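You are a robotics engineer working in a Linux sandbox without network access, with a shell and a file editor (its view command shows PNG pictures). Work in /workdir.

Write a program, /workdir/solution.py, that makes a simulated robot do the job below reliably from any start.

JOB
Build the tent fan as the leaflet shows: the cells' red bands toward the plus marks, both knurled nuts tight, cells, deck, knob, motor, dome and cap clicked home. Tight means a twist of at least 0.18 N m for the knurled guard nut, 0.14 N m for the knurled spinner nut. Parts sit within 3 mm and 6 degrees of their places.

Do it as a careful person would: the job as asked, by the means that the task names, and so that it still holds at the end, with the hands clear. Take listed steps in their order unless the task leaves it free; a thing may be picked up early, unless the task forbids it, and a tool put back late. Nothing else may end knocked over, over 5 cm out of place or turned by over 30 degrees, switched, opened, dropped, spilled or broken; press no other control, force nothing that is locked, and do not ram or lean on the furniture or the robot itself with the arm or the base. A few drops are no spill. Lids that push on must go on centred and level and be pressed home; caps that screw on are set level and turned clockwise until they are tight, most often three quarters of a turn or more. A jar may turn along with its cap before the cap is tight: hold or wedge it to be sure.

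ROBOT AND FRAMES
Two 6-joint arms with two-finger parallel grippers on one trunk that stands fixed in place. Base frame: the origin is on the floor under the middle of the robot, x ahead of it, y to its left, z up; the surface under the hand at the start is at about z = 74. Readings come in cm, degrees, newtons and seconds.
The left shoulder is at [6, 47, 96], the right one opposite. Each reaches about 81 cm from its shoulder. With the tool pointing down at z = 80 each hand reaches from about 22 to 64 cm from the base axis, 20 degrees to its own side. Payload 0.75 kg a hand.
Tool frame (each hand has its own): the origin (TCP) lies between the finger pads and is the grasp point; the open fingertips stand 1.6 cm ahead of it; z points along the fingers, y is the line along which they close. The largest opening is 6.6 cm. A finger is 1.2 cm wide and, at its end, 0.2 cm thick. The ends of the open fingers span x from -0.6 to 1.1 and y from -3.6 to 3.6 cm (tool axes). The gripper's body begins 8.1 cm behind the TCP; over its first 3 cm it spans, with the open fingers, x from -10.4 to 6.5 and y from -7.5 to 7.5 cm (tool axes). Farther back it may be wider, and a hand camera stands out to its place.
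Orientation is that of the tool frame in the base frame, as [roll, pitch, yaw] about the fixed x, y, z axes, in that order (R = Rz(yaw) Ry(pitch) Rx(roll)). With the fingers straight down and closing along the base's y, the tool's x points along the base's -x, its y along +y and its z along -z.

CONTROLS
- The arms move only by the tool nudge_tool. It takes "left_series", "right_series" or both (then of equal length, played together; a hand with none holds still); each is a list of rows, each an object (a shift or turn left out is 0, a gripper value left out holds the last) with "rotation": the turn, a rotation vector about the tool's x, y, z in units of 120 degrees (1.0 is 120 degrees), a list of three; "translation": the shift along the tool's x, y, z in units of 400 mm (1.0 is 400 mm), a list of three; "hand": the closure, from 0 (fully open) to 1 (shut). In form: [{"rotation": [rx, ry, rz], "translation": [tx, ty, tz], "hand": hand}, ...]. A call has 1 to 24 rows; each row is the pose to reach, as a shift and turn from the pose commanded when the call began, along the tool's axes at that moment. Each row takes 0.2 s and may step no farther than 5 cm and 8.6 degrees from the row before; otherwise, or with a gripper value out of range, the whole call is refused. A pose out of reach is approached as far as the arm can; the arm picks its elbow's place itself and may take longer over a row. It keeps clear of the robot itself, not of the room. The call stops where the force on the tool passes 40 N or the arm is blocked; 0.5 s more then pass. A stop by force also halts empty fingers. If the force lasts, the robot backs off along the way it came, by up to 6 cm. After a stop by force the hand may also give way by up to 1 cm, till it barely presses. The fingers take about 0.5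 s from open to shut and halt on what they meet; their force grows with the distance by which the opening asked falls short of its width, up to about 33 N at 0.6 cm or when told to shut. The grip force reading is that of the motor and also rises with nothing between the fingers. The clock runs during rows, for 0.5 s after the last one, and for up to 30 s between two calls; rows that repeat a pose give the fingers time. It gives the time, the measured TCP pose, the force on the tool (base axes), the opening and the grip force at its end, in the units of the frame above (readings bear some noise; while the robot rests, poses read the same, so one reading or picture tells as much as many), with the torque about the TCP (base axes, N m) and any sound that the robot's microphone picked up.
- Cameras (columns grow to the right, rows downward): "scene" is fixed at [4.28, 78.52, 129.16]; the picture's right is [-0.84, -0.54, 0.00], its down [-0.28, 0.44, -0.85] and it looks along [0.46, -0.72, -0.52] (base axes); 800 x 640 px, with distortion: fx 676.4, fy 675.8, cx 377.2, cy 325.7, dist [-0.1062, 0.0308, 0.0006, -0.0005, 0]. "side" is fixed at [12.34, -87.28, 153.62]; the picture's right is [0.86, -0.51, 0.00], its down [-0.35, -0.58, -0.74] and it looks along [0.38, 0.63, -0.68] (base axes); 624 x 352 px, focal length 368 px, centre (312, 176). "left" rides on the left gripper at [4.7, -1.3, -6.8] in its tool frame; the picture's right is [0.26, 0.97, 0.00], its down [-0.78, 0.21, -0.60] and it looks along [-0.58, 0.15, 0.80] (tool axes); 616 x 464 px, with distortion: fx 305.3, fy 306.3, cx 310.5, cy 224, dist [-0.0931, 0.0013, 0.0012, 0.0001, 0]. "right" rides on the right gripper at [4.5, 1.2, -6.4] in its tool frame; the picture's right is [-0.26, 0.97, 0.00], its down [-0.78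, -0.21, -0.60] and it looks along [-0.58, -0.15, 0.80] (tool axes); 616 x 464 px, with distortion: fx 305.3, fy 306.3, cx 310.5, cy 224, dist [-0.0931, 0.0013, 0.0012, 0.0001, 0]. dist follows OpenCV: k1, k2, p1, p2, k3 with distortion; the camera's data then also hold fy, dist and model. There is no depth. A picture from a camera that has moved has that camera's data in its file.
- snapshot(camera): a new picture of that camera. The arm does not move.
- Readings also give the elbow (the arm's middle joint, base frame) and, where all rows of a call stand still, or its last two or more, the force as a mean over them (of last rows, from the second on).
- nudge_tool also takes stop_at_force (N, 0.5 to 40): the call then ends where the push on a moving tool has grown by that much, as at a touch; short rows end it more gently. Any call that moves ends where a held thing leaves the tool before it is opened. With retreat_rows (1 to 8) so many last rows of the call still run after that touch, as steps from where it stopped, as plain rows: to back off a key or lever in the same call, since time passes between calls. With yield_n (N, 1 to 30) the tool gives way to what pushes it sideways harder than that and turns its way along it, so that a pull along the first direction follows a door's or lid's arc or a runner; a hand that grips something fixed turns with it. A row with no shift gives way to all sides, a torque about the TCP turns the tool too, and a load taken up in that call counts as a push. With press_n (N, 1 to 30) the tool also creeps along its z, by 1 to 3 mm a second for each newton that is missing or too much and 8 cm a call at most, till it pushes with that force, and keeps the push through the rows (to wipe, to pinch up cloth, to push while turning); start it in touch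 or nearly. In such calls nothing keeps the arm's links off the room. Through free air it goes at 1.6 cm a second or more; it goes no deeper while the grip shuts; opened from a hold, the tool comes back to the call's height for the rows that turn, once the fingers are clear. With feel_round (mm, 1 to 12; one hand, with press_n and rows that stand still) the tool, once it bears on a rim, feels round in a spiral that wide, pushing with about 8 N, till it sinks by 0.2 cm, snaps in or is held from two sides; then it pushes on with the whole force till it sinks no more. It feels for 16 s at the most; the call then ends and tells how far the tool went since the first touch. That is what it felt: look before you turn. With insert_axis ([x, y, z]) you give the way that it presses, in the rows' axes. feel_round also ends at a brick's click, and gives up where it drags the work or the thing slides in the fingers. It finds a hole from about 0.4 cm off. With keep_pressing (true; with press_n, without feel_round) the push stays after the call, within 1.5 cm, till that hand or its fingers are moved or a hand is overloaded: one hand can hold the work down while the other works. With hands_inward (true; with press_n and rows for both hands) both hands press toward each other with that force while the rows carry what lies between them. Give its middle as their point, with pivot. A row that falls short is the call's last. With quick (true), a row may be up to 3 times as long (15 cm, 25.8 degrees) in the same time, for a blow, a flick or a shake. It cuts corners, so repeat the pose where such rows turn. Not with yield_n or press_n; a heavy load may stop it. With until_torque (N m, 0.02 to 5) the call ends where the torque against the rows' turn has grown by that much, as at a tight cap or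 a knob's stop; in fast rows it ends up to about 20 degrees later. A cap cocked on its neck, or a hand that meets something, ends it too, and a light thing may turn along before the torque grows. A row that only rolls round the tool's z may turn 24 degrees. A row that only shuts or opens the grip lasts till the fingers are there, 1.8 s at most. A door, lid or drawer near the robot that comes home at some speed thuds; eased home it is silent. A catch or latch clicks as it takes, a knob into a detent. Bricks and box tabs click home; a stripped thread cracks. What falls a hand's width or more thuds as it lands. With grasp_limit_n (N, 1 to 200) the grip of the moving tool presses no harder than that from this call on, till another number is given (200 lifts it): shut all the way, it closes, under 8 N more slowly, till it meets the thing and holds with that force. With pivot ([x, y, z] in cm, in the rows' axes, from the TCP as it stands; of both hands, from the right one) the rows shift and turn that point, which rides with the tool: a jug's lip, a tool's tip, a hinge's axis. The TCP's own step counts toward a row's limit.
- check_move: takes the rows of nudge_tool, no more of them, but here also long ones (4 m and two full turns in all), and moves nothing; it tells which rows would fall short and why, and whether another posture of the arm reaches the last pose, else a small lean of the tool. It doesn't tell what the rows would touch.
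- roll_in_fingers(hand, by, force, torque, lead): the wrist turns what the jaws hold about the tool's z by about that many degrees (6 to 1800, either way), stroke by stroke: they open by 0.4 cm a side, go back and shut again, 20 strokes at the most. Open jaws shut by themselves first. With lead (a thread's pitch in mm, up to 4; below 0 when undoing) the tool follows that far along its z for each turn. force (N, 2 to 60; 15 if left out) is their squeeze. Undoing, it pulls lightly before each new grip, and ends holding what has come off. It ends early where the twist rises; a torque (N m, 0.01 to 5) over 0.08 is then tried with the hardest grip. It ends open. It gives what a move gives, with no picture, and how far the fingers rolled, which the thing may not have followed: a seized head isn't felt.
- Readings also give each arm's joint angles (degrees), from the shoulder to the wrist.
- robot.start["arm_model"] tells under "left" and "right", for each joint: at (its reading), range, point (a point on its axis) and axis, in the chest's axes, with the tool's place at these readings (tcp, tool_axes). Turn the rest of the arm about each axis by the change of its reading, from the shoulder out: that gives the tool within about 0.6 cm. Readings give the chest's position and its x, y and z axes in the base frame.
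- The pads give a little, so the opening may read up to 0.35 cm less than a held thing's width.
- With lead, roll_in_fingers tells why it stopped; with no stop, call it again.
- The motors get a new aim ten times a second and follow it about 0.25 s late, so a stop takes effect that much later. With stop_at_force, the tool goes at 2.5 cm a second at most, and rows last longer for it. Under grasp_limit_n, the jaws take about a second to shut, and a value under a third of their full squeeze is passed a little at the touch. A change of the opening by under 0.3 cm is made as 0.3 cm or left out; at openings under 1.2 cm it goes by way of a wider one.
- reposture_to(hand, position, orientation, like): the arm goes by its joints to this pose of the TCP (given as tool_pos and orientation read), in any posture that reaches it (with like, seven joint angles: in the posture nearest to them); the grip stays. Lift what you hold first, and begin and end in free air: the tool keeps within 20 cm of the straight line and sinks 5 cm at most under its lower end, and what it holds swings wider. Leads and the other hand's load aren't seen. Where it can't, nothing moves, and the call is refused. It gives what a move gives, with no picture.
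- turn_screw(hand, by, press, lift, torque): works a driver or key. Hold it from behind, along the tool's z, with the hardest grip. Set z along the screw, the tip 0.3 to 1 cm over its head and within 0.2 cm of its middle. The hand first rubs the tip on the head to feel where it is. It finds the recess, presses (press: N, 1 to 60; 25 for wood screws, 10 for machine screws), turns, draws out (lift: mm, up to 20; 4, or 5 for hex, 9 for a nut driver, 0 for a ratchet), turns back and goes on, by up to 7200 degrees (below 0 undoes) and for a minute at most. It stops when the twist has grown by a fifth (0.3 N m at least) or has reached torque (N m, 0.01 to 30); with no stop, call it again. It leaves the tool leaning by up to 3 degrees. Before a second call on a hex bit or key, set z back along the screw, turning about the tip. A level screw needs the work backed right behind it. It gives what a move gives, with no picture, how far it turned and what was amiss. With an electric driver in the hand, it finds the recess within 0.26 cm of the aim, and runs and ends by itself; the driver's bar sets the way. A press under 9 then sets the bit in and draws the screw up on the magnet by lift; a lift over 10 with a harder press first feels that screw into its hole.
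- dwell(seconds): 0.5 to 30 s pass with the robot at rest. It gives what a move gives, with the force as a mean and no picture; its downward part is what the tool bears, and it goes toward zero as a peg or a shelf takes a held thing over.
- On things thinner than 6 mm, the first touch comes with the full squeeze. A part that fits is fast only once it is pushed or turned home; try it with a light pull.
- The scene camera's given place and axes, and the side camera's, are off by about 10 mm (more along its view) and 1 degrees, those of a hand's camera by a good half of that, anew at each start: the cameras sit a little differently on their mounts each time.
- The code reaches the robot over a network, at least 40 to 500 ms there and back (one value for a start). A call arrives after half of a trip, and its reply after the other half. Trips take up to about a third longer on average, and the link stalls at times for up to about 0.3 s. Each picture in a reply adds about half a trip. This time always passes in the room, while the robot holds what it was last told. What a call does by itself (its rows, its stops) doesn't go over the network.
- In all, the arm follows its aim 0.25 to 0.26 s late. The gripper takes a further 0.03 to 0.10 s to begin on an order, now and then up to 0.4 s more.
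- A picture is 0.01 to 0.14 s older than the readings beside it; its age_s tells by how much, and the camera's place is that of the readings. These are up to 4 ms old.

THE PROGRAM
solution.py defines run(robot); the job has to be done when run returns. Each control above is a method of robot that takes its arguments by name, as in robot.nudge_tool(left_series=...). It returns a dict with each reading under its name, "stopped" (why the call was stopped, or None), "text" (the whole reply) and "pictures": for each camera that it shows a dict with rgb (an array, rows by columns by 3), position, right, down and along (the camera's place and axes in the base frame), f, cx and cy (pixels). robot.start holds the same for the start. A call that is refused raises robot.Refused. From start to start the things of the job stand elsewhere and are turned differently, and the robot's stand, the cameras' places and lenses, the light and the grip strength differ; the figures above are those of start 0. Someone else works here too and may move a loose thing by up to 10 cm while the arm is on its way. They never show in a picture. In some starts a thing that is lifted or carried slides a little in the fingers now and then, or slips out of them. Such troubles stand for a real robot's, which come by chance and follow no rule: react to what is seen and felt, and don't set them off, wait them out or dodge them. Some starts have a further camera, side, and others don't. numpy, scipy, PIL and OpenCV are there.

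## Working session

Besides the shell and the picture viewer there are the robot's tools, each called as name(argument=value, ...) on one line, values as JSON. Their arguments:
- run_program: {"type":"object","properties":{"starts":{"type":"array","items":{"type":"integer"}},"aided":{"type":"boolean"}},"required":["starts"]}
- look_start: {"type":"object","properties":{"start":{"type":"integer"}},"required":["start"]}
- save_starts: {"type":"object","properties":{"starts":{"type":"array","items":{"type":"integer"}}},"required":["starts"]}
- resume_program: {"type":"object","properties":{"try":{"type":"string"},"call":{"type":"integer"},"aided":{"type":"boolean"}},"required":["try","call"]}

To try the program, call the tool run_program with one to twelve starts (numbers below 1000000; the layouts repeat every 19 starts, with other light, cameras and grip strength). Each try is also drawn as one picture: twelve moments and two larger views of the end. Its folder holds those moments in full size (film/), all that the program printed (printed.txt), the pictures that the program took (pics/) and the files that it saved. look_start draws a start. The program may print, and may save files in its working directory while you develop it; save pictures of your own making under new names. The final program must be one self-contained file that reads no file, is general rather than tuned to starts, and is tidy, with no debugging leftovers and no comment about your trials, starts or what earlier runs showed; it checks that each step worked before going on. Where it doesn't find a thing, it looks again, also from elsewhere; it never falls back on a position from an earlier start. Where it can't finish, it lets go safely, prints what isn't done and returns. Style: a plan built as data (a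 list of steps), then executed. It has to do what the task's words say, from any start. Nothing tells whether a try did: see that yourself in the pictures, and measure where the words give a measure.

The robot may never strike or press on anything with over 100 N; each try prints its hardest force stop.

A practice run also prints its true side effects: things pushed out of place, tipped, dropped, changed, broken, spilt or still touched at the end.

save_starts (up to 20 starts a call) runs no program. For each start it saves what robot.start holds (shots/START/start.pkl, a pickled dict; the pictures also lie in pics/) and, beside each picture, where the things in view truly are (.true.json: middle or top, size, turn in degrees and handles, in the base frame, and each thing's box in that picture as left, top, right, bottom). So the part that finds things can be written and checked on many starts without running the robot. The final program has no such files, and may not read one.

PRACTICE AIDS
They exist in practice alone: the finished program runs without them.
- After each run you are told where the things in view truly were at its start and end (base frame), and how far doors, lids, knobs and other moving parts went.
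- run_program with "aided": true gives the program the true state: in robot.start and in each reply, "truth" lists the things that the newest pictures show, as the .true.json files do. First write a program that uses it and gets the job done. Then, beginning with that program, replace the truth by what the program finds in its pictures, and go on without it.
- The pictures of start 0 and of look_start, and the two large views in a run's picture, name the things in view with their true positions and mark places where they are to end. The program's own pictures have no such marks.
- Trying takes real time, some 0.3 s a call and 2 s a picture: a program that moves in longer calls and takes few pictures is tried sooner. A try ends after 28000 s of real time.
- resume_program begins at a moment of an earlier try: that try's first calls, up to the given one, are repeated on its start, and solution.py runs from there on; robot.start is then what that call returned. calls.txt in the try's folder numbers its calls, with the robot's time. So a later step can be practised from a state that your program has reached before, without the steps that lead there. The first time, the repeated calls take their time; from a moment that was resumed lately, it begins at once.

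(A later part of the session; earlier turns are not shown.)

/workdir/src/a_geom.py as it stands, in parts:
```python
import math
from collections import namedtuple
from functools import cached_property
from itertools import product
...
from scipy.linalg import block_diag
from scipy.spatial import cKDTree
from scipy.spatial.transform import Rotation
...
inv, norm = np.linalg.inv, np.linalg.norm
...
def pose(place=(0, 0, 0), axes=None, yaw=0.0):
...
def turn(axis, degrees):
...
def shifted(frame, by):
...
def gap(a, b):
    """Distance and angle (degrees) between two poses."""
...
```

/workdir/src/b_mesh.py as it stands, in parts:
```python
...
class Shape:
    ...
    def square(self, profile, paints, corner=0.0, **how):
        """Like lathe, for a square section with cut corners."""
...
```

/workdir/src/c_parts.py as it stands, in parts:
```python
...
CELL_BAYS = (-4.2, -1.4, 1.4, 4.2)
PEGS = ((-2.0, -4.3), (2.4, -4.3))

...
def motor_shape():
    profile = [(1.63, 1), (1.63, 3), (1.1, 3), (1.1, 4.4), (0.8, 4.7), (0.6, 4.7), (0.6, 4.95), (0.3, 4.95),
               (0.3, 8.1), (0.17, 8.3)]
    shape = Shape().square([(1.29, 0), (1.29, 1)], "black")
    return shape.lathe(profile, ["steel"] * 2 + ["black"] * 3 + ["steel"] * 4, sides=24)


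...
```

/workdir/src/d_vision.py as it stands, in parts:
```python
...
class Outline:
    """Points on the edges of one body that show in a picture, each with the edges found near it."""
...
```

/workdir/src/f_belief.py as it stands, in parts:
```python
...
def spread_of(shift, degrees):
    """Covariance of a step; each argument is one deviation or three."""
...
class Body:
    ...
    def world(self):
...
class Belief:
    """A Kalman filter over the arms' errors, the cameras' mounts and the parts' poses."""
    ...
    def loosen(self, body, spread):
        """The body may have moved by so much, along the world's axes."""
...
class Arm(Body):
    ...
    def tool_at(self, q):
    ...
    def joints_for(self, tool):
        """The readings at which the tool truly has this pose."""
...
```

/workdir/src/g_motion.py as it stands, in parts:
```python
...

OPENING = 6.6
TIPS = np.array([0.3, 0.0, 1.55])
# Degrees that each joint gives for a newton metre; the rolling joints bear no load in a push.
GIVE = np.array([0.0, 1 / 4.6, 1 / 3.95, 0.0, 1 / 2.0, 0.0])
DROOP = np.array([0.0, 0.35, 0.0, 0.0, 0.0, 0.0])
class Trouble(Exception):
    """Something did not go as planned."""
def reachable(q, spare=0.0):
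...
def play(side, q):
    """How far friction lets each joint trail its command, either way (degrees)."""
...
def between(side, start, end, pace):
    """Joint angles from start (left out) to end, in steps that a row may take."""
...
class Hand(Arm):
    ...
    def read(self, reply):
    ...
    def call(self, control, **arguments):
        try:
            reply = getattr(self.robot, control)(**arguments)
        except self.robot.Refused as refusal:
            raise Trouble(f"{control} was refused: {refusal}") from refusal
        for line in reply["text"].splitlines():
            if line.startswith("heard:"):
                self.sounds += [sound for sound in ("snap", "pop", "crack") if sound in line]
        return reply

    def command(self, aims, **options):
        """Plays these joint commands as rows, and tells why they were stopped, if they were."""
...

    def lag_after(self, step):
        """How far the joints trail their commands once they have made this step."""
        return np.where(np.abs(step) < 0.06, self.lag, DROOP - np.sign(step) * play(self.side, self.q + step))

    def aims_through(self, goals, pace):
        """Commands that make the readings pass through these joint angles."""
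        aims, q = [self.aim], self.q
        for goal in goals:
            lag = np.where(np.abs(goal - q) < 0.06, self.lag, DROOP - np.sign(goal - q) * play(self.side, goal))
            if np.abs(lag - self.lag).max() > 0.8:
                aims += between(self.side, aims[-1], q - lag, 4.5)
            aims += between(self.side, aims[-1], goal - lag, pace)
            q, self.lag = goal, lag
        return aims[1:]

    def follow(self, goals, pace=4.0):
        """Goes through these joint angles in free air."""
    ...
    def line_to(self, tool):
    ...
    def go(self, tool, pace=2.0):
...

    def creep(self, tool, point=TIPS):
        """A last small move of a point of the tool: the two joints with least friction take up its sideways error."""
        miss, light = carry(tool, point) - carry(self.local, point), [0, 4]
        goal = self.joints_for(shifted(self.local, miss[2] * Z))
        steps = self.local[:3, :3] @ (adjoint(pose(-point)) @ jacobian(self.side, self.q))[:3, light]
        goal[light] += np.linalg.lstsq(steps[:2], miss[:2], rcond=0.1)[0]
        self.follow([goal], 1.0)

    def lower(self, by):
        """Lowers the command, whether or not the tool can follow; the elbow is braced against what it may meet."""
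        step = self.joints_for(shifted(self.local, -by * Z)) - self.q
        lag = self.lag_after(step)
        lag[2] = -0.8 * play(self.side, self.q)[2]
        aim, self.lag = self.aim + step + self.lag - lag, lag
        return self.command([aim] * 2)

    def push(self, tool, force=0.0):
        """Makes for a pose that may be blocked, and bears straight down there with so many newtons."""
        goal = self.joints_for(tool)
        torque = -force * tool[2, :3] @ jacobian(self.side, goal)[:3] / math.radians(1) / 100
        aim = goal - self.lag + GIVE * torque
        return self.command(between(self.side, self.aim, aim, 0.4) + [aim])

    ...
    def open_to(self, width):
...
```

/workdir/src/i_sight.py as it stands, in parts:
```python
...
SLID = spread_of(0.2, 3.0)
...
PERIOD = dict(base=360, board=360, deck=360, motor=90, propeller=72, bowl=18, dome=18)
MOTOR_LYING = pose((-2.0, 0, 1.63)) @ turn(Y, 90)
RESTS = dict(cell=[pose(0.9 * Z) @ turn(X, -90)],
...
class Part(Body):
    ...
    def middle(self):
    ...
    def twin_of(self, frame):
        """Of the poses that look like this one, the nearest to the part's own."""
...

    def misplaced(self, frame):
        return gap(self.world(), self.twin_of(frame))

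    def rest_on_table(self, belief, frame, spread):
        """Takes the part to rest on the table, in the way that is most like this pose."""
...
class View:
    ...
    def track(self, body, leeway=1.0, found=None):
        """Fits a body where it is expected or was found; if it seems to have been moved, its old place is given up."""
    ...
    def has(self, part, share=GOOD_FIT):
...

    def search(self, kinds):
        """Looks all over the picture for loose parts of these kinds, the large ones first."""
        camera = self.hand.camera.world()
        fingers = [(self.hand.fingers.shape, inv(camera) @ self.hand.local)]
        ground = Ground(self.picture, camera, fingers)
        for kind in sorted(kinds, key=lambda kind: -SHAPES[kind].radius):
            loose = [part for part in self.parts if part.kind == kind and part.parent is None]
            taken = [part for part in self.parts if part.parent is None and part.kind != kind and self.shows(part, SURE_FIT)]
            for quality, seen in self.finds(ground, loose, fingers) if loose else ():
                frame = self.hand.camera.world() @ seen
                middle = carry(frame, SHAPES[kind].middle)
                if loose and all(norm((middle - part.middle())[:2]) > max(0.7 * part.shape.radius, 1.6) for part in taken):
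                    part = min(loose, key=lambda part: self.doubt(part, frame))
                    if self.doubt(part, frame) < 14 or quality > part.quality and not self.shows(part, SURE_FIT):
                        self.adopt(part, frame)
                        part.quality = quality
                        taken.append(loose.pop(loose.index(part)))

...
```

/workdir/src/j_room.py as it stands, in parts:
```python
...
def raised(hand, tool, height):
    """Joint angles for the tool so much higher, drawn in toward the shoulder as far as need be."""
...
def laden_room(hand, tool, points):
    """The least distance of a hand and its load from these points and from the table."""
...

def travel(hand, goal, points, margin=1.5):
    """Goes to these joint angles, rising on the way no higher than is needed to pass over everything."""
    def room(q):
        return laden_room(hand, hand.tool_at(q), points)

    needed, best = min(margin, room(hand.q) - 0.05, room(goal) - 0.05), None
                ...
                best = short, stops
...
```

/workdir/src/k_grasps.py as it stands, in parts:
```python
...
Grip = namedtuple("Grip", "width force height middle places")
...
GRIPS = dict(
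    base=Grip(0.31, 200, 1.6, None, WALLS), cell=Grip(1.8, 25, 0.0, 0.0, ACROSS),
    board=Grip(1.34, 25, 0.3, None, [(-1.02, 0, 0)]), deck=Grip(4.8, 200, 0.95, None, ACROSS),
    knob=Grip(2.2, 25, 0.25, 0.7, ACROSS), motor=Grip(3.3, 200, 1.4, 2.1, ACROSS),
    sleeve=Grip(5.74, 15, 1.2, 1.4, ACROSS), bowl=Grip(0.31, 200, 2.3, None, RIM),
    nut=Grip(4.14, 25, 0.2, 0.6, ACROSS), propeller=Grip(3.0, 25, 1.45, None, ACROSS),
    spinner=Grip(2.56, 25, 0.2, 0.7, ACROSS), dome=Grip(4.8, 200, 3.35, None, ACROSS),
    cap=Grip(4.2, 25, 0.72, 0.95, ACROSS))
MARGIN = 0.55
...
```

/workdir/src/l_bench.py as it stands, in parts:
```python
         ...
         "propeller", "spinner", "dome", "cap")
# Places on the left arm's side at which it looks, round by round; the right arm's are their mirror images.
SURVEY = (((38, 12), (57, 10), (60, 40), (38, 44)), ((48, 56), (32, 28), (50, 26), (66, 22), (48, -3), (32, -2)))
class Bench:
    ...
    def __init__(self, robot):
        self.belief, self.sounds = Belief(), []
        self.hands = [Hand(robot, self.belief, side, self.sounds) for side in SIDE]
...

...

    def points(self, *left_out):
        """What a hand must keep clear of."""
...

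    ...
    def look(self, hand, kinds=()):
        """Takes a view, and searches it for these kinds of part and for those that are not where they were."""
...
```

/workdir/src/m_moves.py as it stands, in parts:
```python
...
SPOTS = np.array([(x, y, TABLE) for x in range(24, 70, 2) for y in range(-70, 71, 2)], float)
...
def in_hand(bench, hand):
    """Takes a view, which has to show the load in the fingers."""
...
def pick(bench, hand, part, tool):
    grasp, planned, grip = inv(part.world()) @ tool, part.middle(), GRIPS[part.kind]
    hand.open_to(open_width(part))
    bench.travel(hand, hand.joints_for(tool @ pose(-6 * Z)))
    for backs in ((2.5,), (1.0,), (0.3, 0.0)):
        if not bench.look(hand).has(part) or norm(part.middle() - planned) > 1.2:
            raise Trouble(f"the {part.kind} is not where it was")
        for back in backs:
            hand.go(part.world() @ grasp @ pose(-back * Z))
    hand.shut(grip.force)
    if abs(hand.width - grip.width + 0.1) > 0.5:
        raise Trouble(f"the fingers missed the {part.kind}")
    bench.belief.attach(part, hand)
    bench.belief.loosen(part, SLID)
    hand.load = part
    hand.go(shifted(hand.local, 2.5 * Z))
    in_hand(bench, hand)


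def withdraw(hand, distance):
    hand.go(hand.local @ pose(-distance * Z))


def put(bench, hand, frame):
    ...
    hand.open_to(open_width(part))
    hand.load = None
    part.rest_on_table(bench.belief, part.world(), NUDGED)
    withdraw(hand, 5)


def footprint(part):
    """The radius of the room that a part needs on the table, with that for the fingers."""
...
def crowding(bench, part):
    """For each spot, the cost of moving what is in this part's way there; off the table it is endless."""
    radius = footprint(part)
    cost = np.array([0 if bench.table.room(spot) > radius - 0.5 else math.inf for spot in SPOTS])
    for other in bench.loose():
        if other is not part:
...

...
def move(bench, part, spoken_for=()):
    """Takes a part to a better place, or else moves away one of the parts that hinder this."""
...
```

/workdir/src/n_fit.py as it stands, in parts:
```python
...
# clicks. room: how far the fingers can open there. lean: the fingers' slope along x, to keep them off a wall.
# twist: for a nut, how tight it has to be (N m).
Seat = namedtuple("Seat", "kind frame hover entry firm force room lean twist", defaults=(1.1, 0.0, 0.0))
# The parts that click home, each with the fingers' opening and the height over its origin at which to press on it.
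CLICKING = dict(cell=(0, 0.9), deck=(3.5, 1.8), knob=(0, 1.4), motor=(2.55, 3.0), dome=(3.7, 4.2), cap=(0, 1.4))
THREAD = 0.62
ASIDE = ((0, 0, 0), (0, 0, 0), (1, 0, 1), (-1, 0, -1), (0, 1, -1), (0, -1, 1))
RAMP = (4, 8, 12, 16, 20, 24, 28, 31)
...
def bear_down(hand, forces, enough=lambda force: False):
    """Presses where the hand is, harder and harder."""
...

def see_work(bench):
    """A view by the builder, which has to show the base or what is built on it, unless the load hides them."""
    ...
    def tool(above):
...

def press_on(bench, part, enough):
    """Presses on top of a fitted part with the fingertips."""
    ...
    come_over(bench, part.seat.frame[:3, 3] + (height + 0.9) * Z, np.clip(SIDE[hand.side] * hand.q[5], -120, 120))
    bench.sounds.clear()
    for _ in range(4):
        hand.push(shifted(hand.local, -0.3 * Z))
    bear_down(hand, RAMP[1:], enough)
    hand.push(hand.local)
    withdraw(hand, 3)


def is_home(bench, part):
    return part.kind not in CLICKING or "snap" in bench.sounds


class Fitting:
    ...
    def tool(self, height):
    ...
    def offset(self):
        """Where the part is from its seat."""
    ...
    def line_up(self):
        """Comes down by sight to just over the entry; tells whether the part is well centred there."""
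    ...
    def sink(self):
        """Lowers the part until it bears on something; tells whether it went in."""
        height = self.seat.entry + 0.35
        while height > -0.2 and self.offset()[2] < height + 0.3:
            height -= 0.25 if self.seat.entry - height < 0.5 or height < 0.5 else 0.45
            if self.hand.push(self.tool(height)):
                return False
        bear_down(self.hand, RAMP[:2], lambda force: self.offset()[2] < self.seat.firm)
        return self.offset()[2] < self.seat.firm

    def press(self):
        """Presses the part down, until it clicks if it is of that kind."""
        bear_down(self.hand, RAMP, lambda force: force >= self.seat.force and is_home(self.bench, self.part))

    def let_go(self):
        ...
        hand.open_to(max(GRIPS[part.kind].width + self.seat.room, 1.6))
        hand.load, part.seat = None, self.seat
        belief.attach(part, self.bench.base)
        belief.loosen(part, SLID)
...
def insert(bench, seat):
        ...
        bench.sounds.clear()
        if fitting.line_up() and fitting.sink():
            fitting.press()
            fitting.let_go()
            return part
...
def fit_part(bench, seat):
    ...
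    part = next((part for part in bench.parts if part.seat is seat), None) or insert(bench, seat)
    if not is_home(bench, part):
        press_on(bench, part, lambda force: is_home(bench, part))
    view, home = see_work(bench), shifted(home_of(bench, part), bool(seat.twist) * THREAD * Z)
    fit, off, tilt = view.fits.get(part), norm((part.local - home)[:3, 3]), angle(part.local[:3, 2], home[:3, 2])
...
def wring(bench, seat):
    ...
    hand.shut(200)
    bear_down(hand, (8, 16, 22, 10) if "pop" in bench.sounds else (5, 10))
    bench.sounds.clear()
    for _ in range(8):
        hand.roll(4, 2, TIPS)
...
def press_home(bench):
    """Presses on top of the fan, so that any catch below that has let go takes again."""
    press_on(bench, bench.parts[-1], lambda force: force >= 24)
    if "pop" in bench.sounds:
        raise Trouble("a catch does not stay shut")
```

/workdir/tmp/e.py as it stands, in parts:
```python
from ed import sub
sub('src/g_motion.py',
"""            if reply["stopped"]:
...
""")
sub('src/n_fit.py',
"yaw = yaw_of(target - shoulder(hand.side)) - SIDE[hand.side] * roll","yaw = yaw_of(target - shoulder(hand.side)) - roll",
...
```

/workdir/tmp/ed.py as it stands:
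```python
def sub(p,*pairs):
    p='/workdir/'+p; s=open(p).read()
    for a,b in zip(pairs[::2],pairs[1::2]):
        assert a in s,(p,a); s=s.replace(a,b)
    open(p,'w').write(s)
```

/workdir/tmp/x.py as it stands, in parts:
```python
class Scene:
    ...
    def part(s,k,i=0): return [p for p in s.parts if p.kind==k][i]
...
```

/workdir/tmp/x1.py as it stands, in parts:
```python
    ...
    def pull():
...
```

```bash
cd /workdir && grep -n -B9 -A2 "TROUBLE" runs/041_start0/log.txt | cut -c1-220 | head -60; grep -h "heard" runs/04[0-4]*/log.txt | sed 's/.*heard/heard/' | sort | uniq -c | sort -rn | head -20
```

```text
168- 240   settle cell [0.01 0.   0.03] tilt 0.5
169- 240 ===== 7 fit the speed board 296 s
170- 240 locate board
171- 243    see r fin:0.77/254 boar:0.89/100 
172- 243 pick board right at [ 31.46 -26.36  75.59] tilt 0 q [ 38.  23. 128.   2.  28.   3.]
173- 246    see r fin:0.72/252 spin:0.53/19 
174- 248    see r fin:0.77/248 
175- 250    see r fin:0.75/249 
176- 252      ## nudge_tool stopped in row 1 (right hand): the force on the tool passed its limit at 41 N (the readings are from after the stop); the commande
177: 252 TROUBLE fit the speed board the right arm was stopped: stopped in row 1 (right hand): the force on the tool passed its limit at 41 N (the readings are from after the stop); the commanded pose is now the measured
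178- 252 recover 
179- 255 locate base
180- 259    see l fin:0.82/300 base:0.85/401 cell:0.78/75 cell:0.78/66 cell:0.78/69 cell:0.78/61 
181- 259 locate board
182- 263    see r fin:0.77/259 boar:0.88/104 
183- 263 pick board right at [ 31.67 -26.3   75.59] tilt 0 q [ 38.  23. 127.   2.  28.   3.]
184- 266    see r fin:0.76/246 spin:0.51/17 
185- 268    see r fin:0.77/245 
186- 270    see r fin:0.78/244 
187- 272      ## nudge_tool stopped in row 2 (right hand): the force on the tool passed its limit at 51 N (the readings are from after the stop); the commande
188: 272 TROUBLE fit the speed board the right arm was stopped: stopped in row 2 (right hand): the force on the tool passed its limit at 51 N (the readings are from after the stop); the commanded pose is now the measured
189- 272 recover 
190- 275 locate base
191- 278    see l fin:0.81/294 base:0.84/395 cell:0.79/72 cell:0.78/66 cell:0.79/64 cell:0.80/65 
192- 278 locate board
193- 282    see r fin:0.75/255 boar:0.87/105 
194- 282 pick board right at [ 31.66 -26.29  75.59] tilt 0 q [ 38.  23. 127.   2.  28.   4.]
195- 285    see r fin:0.77/251 
196- 287    see r fin:0.79/248 
197- 289    see r fin:0.78/247 
198- 291      ## nudge_tool stopped in row 1 (right hand): the force on the tool passed its limit at 40 N (the readings are from after the stop); the commande
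199: 291 TROUBLE fit the speed board the right arm was stopped: stopped in row 1 (right hand): the force on the tool passed its limit at 40 N (the readings are from after the stop); the commanded pose is now the measured
200- 291 recover 
201- 294 locate base
202- 297    see l fin:0.81/299 base:0.81/415 cell:0.78/71 cell:0.77/65 cell:0.77/66 cell:0.80/63 
203- 297 locate board
204- 301    see r fin:0.74/258 deck:0.42/12 boar:0.87/104 
205- 301 pick board right at [ 31.65 -26.28  75.59] tilt 0 q [ 38.  23. 127.   2.  28.   4.]
206- 304    see r fin:0.77/249 
207- 306    see r fin:0.79/245 
208- 308    see r fin:0.78/245 
209- 310      ## nudge_tool stopped in row 2 (right hand): the force on the tool passed its limit at 42 N (the readings are from after the stop); the commande
210: 310 TROUBLE fit the speed board the right arm was stopped: stopped in row 2 (right hand): the force on the tool passed its limit at 42 N (the readings are from after the stop); the commanded pose is now the measured
211- 310 recover 
212- 313 locate base
213- 316    see l fin:0.81/295 base:0.85/397 cell:0.79/72 cell:0.79/67 cell:0.76/69 cell:0.78/65 
214- 316 locate board
215- 320    see r fin:0.74/253 boar:0.88/101 
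216- 320 pick board right at [ 31.65 -26.28  75.59] tilt 0 q [ 38.  24. 127.   2.  28.   3.]
217- 323    see r fin:0.80/238 spin:0.57/19 
218- 325    see r fin:0.79/245 
219- 327    see r fin:0.77/245 
220- 329      ## nudge_tool stopped in row 1 (right hand): the force on the tool passed its limit at 41 N (the readings are from after the stop); the commande
221: 329 TROUBLE fit the speed board the right arm was stopped: stopped in row 1 (right hand): the force on the tool passed its limit at 41 N (the readings are from after the stop); the commanded pose is now the measured
222- 329 recover 
223- 332 locate base
     48 heard: snap
     12 heard: pop
      2 heard: thud
```

```bash
cd /workdir && cat tmp/ins.py; ./py tmp/ins.py 41 | cut -c1-200 | head -90
```

```text
# insertion statistics: per part, attempts as L (not lined up), S (did not sink), + (sank), with drift
import sys,re,glob,collections,numpy as np
R=collections.defaultdict(list)
for d in sorted(sum((glob.glob(f'/workdir/runs/{int(r):03d}_start*') for r in sys.argv[1:]),[])):
    for l in open(d+'/log.txt'):
        if '=====' in l: name=re.sub(r' \d+ s$','',l.split(' ',1)[1].split('===== ')[1].strip()).split(' ',1)[1].replace('fit ','').replace('the ',''); name='cell' if 'cell' in name else name; R[name].append('')
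        m=re.search(r'(line_up|sink|press) (\w+) off \[(.*?)\].* F ([-\d.]+)',l)
        if m:
            o=np.array(m[3].split(),float)
            if m[1]=='line_up': a=o; R[name][-1]+='' if m[2]=='True' else 'L'
            elif m[1]=='sink': R[name][-1]+=('+' if m[2]=='True' else 'S')+'%.0f'%(100*np.linalg.norm((o-a)[:2]))
            else: R[name][-1]+='/%.0fN'%float(m[4])
        if 'press_on' in l: R[name][-1]+='P'
        if 'pop' in l and '##' in l: R[name][-1]+='p'
        if 'TROUBLE' in l: R[name][-1]+='!'
for k,v in R.items():
    if any(v): print(k+':',' '.join(x for x in v if x))
cell: LLL+15/13N L+9/11N +13/12N +15/14N L+19/18N +16/21N +9/9N +30/17N +4/16N +17/12N +4/13N +21/15N +13/7N +4/18N +11/18N +5/16N L+9/10N +49/34NP!+14/11N +13/16N +17/16N +25/12N +17/15N +12/14N L+7/
speed board: !!!!! +13/12N +31/5N L+14/9N +17/9N +14/15N
deck: +14/19N !+17/15N +21/20N +14/20N +3/19N
knob: L+9/20N L+21/17N L+5/36NP +17/18N L+22/14N
motor: +7/22N +15/20N S4L+5/20N LLS4S25S8S9!S10S9S10S24S26S13!L+5/21N !!!!!
sleeve: !+20/12N L+13/14N +22/11N +4/15N
guard bowl: +26/10N +10/9N +14/9N +30/10N
guard nut: p+17/16N +10/11N p+20/12N +9/15N
tighten guard nut: p!!!!!! !!!!p !!!!p p!
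propeller: +22/15N
spinner nut: +29/13N
dome: +18/29N
cap: +7/36NPp
press everything home: Pp!P
```

```bash
cd /workdir && awk '$1>=244 && $1<=253 || $1>=268 && $1<=273' runs/041_start0/detail.txt | cut -c1-200; ./py tmp/ov.py 41:0 248 250 -w 700 -n 2
```

```text
awk: fatal: cannot open file `runs/041_start0/detail.txt' for reading: No such file or directory
```

View /workdir/tmp/m.png

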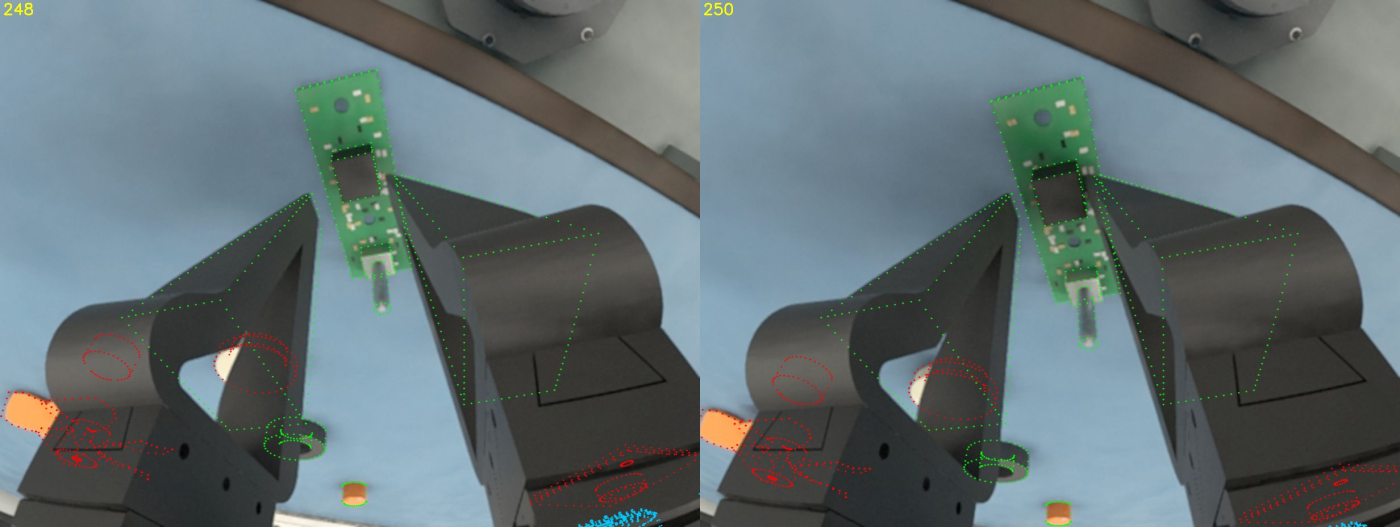

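```bash
cd /workdir && cp -r src tmp/src_before_045 && cat > tmp/e1.py <<'E'
from ed import sub
# ---- motion
sub('src/a_geom.py','import math\nfrom collections import namedtuple','import math\nimport re\nfrom collections import Counter, namedtuple',
    'from scipy.spatial import cKDTree','from scipy.ndimage import maximum_filter1d\nfrom scipy.spatial import cKDTree')
sub('src/g_motion.py','''        for line in reply["text"].splitlines():
            if line.startswith("heard:"):
                self.sounds += [sound for sound in ("snap", "pop", "crack") if sound in line]
''','''        for line in re.findall(r"^heard:.*", reply["text"], re.MULTILINE):
            self.sounds.update(re.findall(r"snap|pop", line))
''','''    def lag_after(self, step):
        """How far the joints trail their commands once they have made this step."""
        return np.where(np.abs(step) < 0.06, self.lag, DROOP - np.sign(step) * play(self.side, self.q + step))
''','''    def lag_after(self, start, goal):
        """How far the joints trail their commands once they have made this move."""
        return np.where(np.abs(goal - start) < 0.06, self.lag, DROOP - np.sign(goal - start) * play(self.side, goal))
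''','''            lag = np.where(np.abs(goal - q) < 0.06, self.lag, DROOP - np.sign(goal - q) * play(self.side, goal))
''','''            lag = self.lag_after(q, goal)
''','''        step = self.joints_for(shifted(self.local, -by * Z)) - self.q
        lag = self.lag_after(step)
        lag[2] = -0.8 * play(self.side, self.q)[2]
        aim, self.lag = self.aim + step + self.lag - lag, lag
''','''        goal = self.joints_for(shifted(self.local, -by * Z))
        lag = self.lag_after(self.q, goal)
        lag[2] = -0.8 * play(self.side, self.q)[2]
        aim, self.lag = self.aim + goal - self.q + self.lag - lag, lag
''','''    def creep(self, tool''','''    def land(self, tool):
        """A move that may end early, at a touch."""
        self.command(self.aims_through(self.line_to(tool), 2.0), stop_at_force=15)

    def creep(self, tool''')
sub('src/l_bench.py','Belief(), []','Belief(), Counter()',
'''    def points(self, *left_out):''','''    def open_catches(self, *also):
        """How many catches are open: one snaps for each clicking part that goes home, and pops when it lets go."""
        fitted = [part for part in self.parts if part.kind in CLICKING and (part.seat or part in also)]
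        return max(len(fitted) + self.sounds["pop"] - self.sounds["snap"], 0)

    def points(self, *left_out):''',
'''# Places on the left arm''','''# The parts that click home, each with the fingers' opening and the height over its origin at which to press on it.
CLICKING = dict(cell=(0, 0.9), deck=(3.5, 1.8), knob=(0, 1.4), motor=(2.55, 3.0), dome=(3.7, 4.2), cap=(0, 1.4))
# Places on the left arm''')
# ---- travel
s=open('/workdir/src/j_room.py').read()
s=s[:s.index('def travel(')]+'''def clearing(hand, tools, points, needed):
    """Joint angles along these poses, raised to have the room needed, and by how much they fall short of it."""
    def rise_at(tool, room):
        best = -math.inf, 0
        for rise in (0, 1, 2, 3, 4.5, 6, 8, 10, 12.5, 15, 19, 23):
            spare = min(laden_room(hand, hand.tool_at(raised(hand, tool, rise)), points) - room, 0)
            best = (spare, rise) if spare > best[0] + 0.05 else best
            if best[0] > -0.06:
                break
        return best
    spares, rises = np.transpose([rise_at(tool, room) for tool, room in zip(tools, needed)])
    return [raised(hand, tool, rise) for tool, rise in zip(tools, maximum_filter1d(rises, 5))], -spares.min()


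def travel(hand, goal, points, margin=1.5):
    """Goes to these joint angles over all that is in the way; a load is carried slowly, low and straight."""
    pace = 2.0 if hand.load else 4.0
    swung = np.array([hand.tool_at(q) for q in [hand.q, *between(hand.side, hand.q, goal, pace)]])
    low, straight = swung.copy(), swung.copy()
    straight[:, :2, 3] = np.linspace(*swung[[0, -1], :2, 3], len(swung))
    low[:, 2, 3] = straight[:, 2, 3] = swung[[0, -1], 2, 3].min()
    for tools in (straight, low, swung) if hand.load else (swung,):
        needed = np.min([laden_room(hand, end, points) + 0.5 * norm((tools - end)[:, :2, 3], axis=1)
                         for end in swung[[0, -1]]], 0)
        path, short = clearing(hand, tools, points, np.minimum(needed, margin))
        path = [hand.q, *path, goal]
        if short < margin and all(reachable(q, -3) for q in path[1:]) and np.abs(np.diff(path, axis=0)).max() < 60:
            return hand.follow(path[1:], 3.0 if hand.load else 4.5)
    raise Trouble(f"the {hand.side} arm finds no free way")
'''
open('/workdir/src/j_room.py','w').write(s)
# ---- plug
sub('src/c_parts.py','PEGS = (','PLUG = 1.29\nPEGS = (','square([(1.29, 0), (1.29, 1)]','square([(PLUG, 0), (PLUG, 1)]')
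sub('src/i_sight.py','''    def misplaced(self, frame):
        return gap(self.world(), self.twin_of(frame))

''','','''    def search(self, kinds):''','''    def plug_shares(self, motor):
        """For each turn of the motor from how it is thought to be, the share of its plug's edges that show so."""
        camera, others, shares = self.hand.camera.world(), self.others(motor), []
        for yaw in PLUG_TURNS:
            frame = inv(camera) @ motor.world() @ turn(Z, yaw)
            outline = Outline(self.picture, [(motor.shape, frame), *others], 0, camera[2, :3], 3, spacing=2.0)
            on_plug = np.isclose(np.abs(outline.points[:, :2]).max(1), PLUG) & (outline.points[:, 2] < 1.01)
            shares.append(outline.pull(frame, 1.0)[1][on_plug].sum() / (on_plug.sum() + 10))
        return np.array(shares)

    def search(self, kinds):''','''MOTOR_LYING = pose''','''PLUG_TURNS = np.arange(-45, 45, 3)
MOTOR_LYING = pose''')
sub('src/k_grasps.py','Grip(1.34, 25, 0.3,','Grip(1.34, 25, 0.42,')
sub('src/m_moves.py','''    bench.travel(hand, hand.joints_for(tool @ pose(-6 * Z)))
    for backs in ((2.5,), (1.0,), (0.3, 0.0)):
        if not bench.look(hand).has(part) or norm(part.middle() - planned) > 1.2:
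            raise Trouble(f"the {part.kind} is not where it was")
        for back in backs:
            hand.go(part.world() @ grasp @ pose(-back * Z))
    hand.shut''','''    bench.travel(hand, hand.joints_for(tool @ pose(-6 * Z)))
    for back in (2.5, 1.0, 0.3):
        view = bench.look(hand)
        if not view.has(part) or norm(part.middle() - planned) > 1.2:
            raise Trouble(f"the {part.kind} is not where it was")
        if part.kind == "motor":
            plug.append(view.plug_shares(part))
        hand.go(part.world() @ grasp @ pose(-back * Z))
    hand.land(part.world() @ grasp)
    hand.shut''','''    hand.go(shifted(hand.local, 2.5 * Z))
    in_hand(bench, hand)
''','''    hand.go(shifted(hand.local, 2.5 * Z))
    view = in_hand(bench, hand)
    if plug:
        part.local = part.local @ turn(Z, PLUG_TURNS[sum(plug, view.plug_shares(part)).argmax()])
        bench.belief.spread[part.slot, part.slot] += spread_of(0, (0, 0, 2.0))
        view.track(part)
''','grasp, planned, grip = inv(part.world()) @ tool, part.middle(), GRIPS[part.kind]','grasp, planned, grip, plug = inv(part.world()) @ tool, part.middle(), GRIPS[part.kind], []',
'''    radius = footprint(part)
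    cost = np.array([0 if bench.table.room(spot) > radius - 0.5 else math.inf for spot in SPOTS])
''','''    radius, room = footprint(part), np.array([bench.table.room(spot) for spot in SPOTS])
    cost = np.where(room > radius - 0.5, np.maximum(12 - room, 0) / 4, math.inf)
''')
E
./py tmp/e1.py; cat tmp/plan.py; grep -h "heard" runs/0[23]*/printed.txt runs/0[23]*/log.txt 2>/dev/null | sed 's/.*heard/heard/' | cut -c1-80 | sort | uniq -c | sort -rn | head
```

```text
# offline planner test: teleports parts instead of moving
from dev import *
from lay import things
import traceback
use(globals()); exec(open('tmp/devkit.py').read())
class Fake:
    def __init__(s,n): s.start=pickle.load(open(f'shots/{n}/start.pkl','rb'))
class FakeTable(Table):
    def __init__(s,T):
        x0=min(t['centre'][0]-min(t['size'][:2])/2 for t in T if t['name'] in NAMES)-2
        L=[t for t in T if t['name'] not in NAMES]
        top=np.zeros((180,110),np.uint8); top[90-68:90+68,int(x0):78]=1
        ly=L[0]['centre'][1] if L else 0; lx=(L[0]['centre'][0]-6) if L else 70
        feet=np.array([(lx,y,74) for y in np.arange(ly-20,ly+20)]); top[90+int(ly)-22:90+int(ly)+22,int(lx)-1:]=0
        s.wall=np.concatenate([feet+(0.55*h,0,h) for h in range(24)]); s.inset=cv2.distanceTransform(top,cv2.DIST_L2,5)
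LOG=[]
def locate(bench,part): pass
def pick(bench,hand,part,tool):
    hand.load=part; part.local=inv(tool)@part.world(); hand.local=tool; part.parent=hand; LOG.append(f"{part.kind}{hand.side[0].upper()}{reach_to(hand,part.middle()):.0f}/{angle(tool[:3,2],-Z):.0f}")
def put(bench,hand,frame):
    p=hand.load; t=frame@inv(p.local); hand.load=None; p.rest_on_table(bench.belief,frame,NUDGED); LOG[-1]+=f">({frame[0,3]:.0f},{frame[1,3]:.0f})/{angle(t[:3,2],-Z):.0f}"+('^' if p.kind=='motor' and not lying(frame) else '')
def fit_part(bench,seat):
    fetch(bench,min(bench.loose(seat.kind),key=lambda part:norm(part.middle()-bench.site)),seat)
    f=Fitting(bench,seat); p=f.part; LOG[-1]+='*'
    r=min(hand_room(f.tool(h),GRIPS[p.kind].width+seat.room,bench.points()) for h in (0,1,3))
    if r<0.0 and p.kind not in('cell','board'): LOG[-1]+=f'room{r:.1f}'
    p.local,p.parent,p.seat=f.frame,bench.base,seat; bench.builder.load=None
def one(s):
    LOG.clear(); t0=time.time(); B=Bench(Fake(s)); T=things(s); B.table=FakeTable(T)
    for t in T:
        if t['name'] in NAMES:
            k=NAMES[t['name']]; p=next(p for p in B.parts if p.kind==k and not p.known); p.rest_on_table(B.belief,truepose(k,t),NUDGED)
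    try:
        choose_site(B); place_base(B)
        for st in PLAN:
            if st.name.startswith('fit'): fit_part(B,*st.arguments)
    except Exception as e: LOG.append('FAIL '+(str(e) if isinstance(e,Trouble) else traceback.format_exc()))
    print(s,'%.0fs'%(time.time()-t0),B.builder.side,B.site[:2],sum('>' in l for l in LOG),'moves:',' '.join(l for l in LOG if '*' not in l or 'room' in l),flush=True)
if __name__=='__main__':
    from multiprocessing import Pool
    Pool(2).map(one,[int(a) for a in sys.argv[1:]] or range(19),1)
     25 heard: snap
     10 heard: pop']
      9 heard: snap']
      2 heard: pop
      1 heard: thud, thud
      1 heard: snap, pop']
      1 heard: pop'] bas z75.5 y19.0 pro z83.5 y-136.0 spi z85.5 y117.0 nut z81.3 y85.0
      1 heard: pop', 'fingers rolled: 189.0', 'strokes: 3', 'stopped: it has come off it
```

```bash
cd /workdir && cat > tmp/e2.py <<'E'
from ed import sub
sub('src/m_moves.py','bench.belief.spread[part.slot, part.slot] += spread_of(0, (0, 0, 2.0))','bench.belief.loosen(part, SLID)')
sub('src/k_grasps.py','Grip(4.2, 25, 0.72,','Grip(4.2, 25, 0.83,')
s=open('/workdir/src/g_motion.py').read()
a,b=s.index('    def lower(self, by):'),s.index('    def push(self')
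s=s[:a]+'''    def descend(self, depth):
        """Comes down in short steps until the tool bears on something; the elbow is braced against that."""
        top = self.local[2, 3]
        for gone in np.arange(1, depth / DESCENT + 1) * DESCENT:
            goal = self.joints_for(shifted(self.local, -DESCENT * Z))
            lag = self.lag_after(self.q, goal)
            lag[2] = -0.8 * play(self.side, self.q)[2]
            aim, self.lag = self.aim + goal - self.q + self.lag - lag, lag
            if self.command([aim] * 2) or self.local[2, 3] > top - gone + 0.3:
                break

'''+s[b:]
s=s.replace('OPENING = 6.6\n','OPENING = 6.6\nDESCENT = 0.25\n')
open('/workdir/src/g_motion.py','w').write(s)
sub('src/n_fit.py','''# twist: for a nut, how tight it has to be (N m).
Seat = namedtuple("Seat", "kind frame hover entry firm force room lean twist", defaults=(1.1, 0.0, 0.0))
# The parts that click home, each with the fingers' opening and the height over its origin at which to press on it.
CLICKING = dict(cell=(0, 0.9), deck=(3.5, 1.8), knob=(0, 1.4), motor=(2.55, 3.0), dome=(3.7, 4.2), cap=(0, 1.4))
''','''# twist: for a nut, how tight it has to be (N m). presses: the kinds to press on while a catch is open; spare: how
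# many catches may be left for the last step, as the motor's lets go when something knocks the top of the fan.
Seat = namedtuple("Seat", "kind frame hover entry firm force room lean twist presses spare",
                  defaults=(1.1, 0.0, 0.0, (), 0))
''','''def see_work(bench):''','''def bear_home(bench, least=0):
    """Presses with so many newtons at least, and harder while a catch is open."""
    bear_down(bench.builder, RAMP, lambda force: force >= least and not bench.open_catches())


def see_work(bench):''','''def press_on(bench, part, enough):''','def press_on(bench, part):',
'''    bench.sounds.clear()
    for _ in range(4):
        hand.push(shifted(hand.local, -0.3 * Z))
    bear_down(hand, RAMP[1:], enough)
    hand.push(hand.local)
    withdraw(hand, 3)


def is_home(bench, part):
    return part.kind not in CLICKING or "snap" in bench.sounds
''','''    hand.descend(2.0)
    bear_home(bench)
    hand.push(hand.local)
    withdraw(hand, 3)
''','''        height = self.seat.entry + 0.35
        while height > -0.2 and self.offset()[2] < height + 0.3:
            height -= 0.25 if self.seat.entry - height < 0.5 or height < 0.5 else 0.45
            if self.hand.push(self.tool(height)):
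                return False
        bear_down(self.hand, RAMP[:2], lambda force: self.offset()[2] < self.seat.firm)
        return self.offset()[2] < self.seat.firm

    def press(self):
        """Presses the part down, until it clicks if it is of that kind."""
        bear_down(self.hand, RAMP, lambda force: force >= self.seat.force and is_home(self.bench, self.part))
''','''        self.hand.descend(self.offset()[2] + 0.3)
        if self.offset()[2] > self.seat.firm and norm(self.offset()[:2]) < 0.25:
            bear_down(self.hand, RAMP[:2], lambda force: self.offset()[2] < self.seat.firm)
        return self.offset()[2] < self.seat.firm and norm(self.offset()[:2]) < 0.35

    def press(self):
        """Presses the part down, until it clicks if it is of that kind."""
        if self.part.kind in CLICKING:
            bear_home(self.bench, self.seat.force)
        else:
            bear_down(self.hand, [self.seat.force])
''','''        hand.load, part.seat = None, self.seat
''','''        hand.load = None
''','''        bench.sounds.clear()
        if fitting.line_up() and fitting.sink():
''','''        if fitting.line_up() and fitting.sink():
            part.seat = seat
''','''    if not is_home(bench, part):
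        press_on(bench, part, lambda force: is_home(bench, part))
''','''    for pressed in sorted(bench.parts, key=lambda other: other is not part):
        if pressed.seat and pressed.kind in seat.presses and bench.open_catches():
            press_on(bench, pressed)
''','''    if not is_home(bench, part):
        raise Trouble(f"the {part.kind} does not click")
''','''    if seat.presses and bench.open_catches() > seat.spare:
        raise Trouble("a catch does not click")
''','''    bear_down(hand, (8, 16, 22, 10) if "pop" in bench.sounds else (5, 10))
    bench.sounds.clear()
''','''    bear_home(bench)
    bear_down(hand, [10])
''','''            break
    hand.push(hand.local)
    hand.open_to(GRIPS[seat.kind].width + seat.room)
''','''            break
    bear_home(bench)
    hand.push(hand.local)
    hand.open_to(GRIPS[seat.kind].width + seat.room)
''','''    """Presses on top of the fan, so that any catch below that has let go takes again."""
    press_on(bench, bench.parts[-1], lambda force: force >= 24)
    if "pop" in bench.sounds:
        raise Trouble("a catch does not stay shut")
''','''    """Presses on top of the fan until any catch below that has let go takes again."""
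    for _ in range(4):
        if bench.open_catches():
            press_on(bench, bench.parts[-1])
    if bench.open_catches():
        raise Trouble("a catch does not stay shut")
''')
sub('src/l_bench.py','def open_catches(self, *also):','def open_catches(self):','part.kind in CLICKING and (part.seat or part in also)]','part.seat and part.kind in CLICKING]')
E
./py tmp/e2.py; grep -n "\.seat\b" src/[a-m]_*.py src/o_*.py
```

```text
src/i_sight.py:28:        self.known, self.placed, self.seat, self.quality = False, False, None, 0.0
src/i_sight.py:32:        return self.parent if self.seat else self
src/i_sight.py:52:        self.known, self.seat = True, None
src/l_bench.py:27:        fitted = [part for part in self.parts if part.seat and part.kind in CLICKING]
src/l_bench.py:50:            if part.seat and part.kind in ("bowl", "propeller", "dome"):
```

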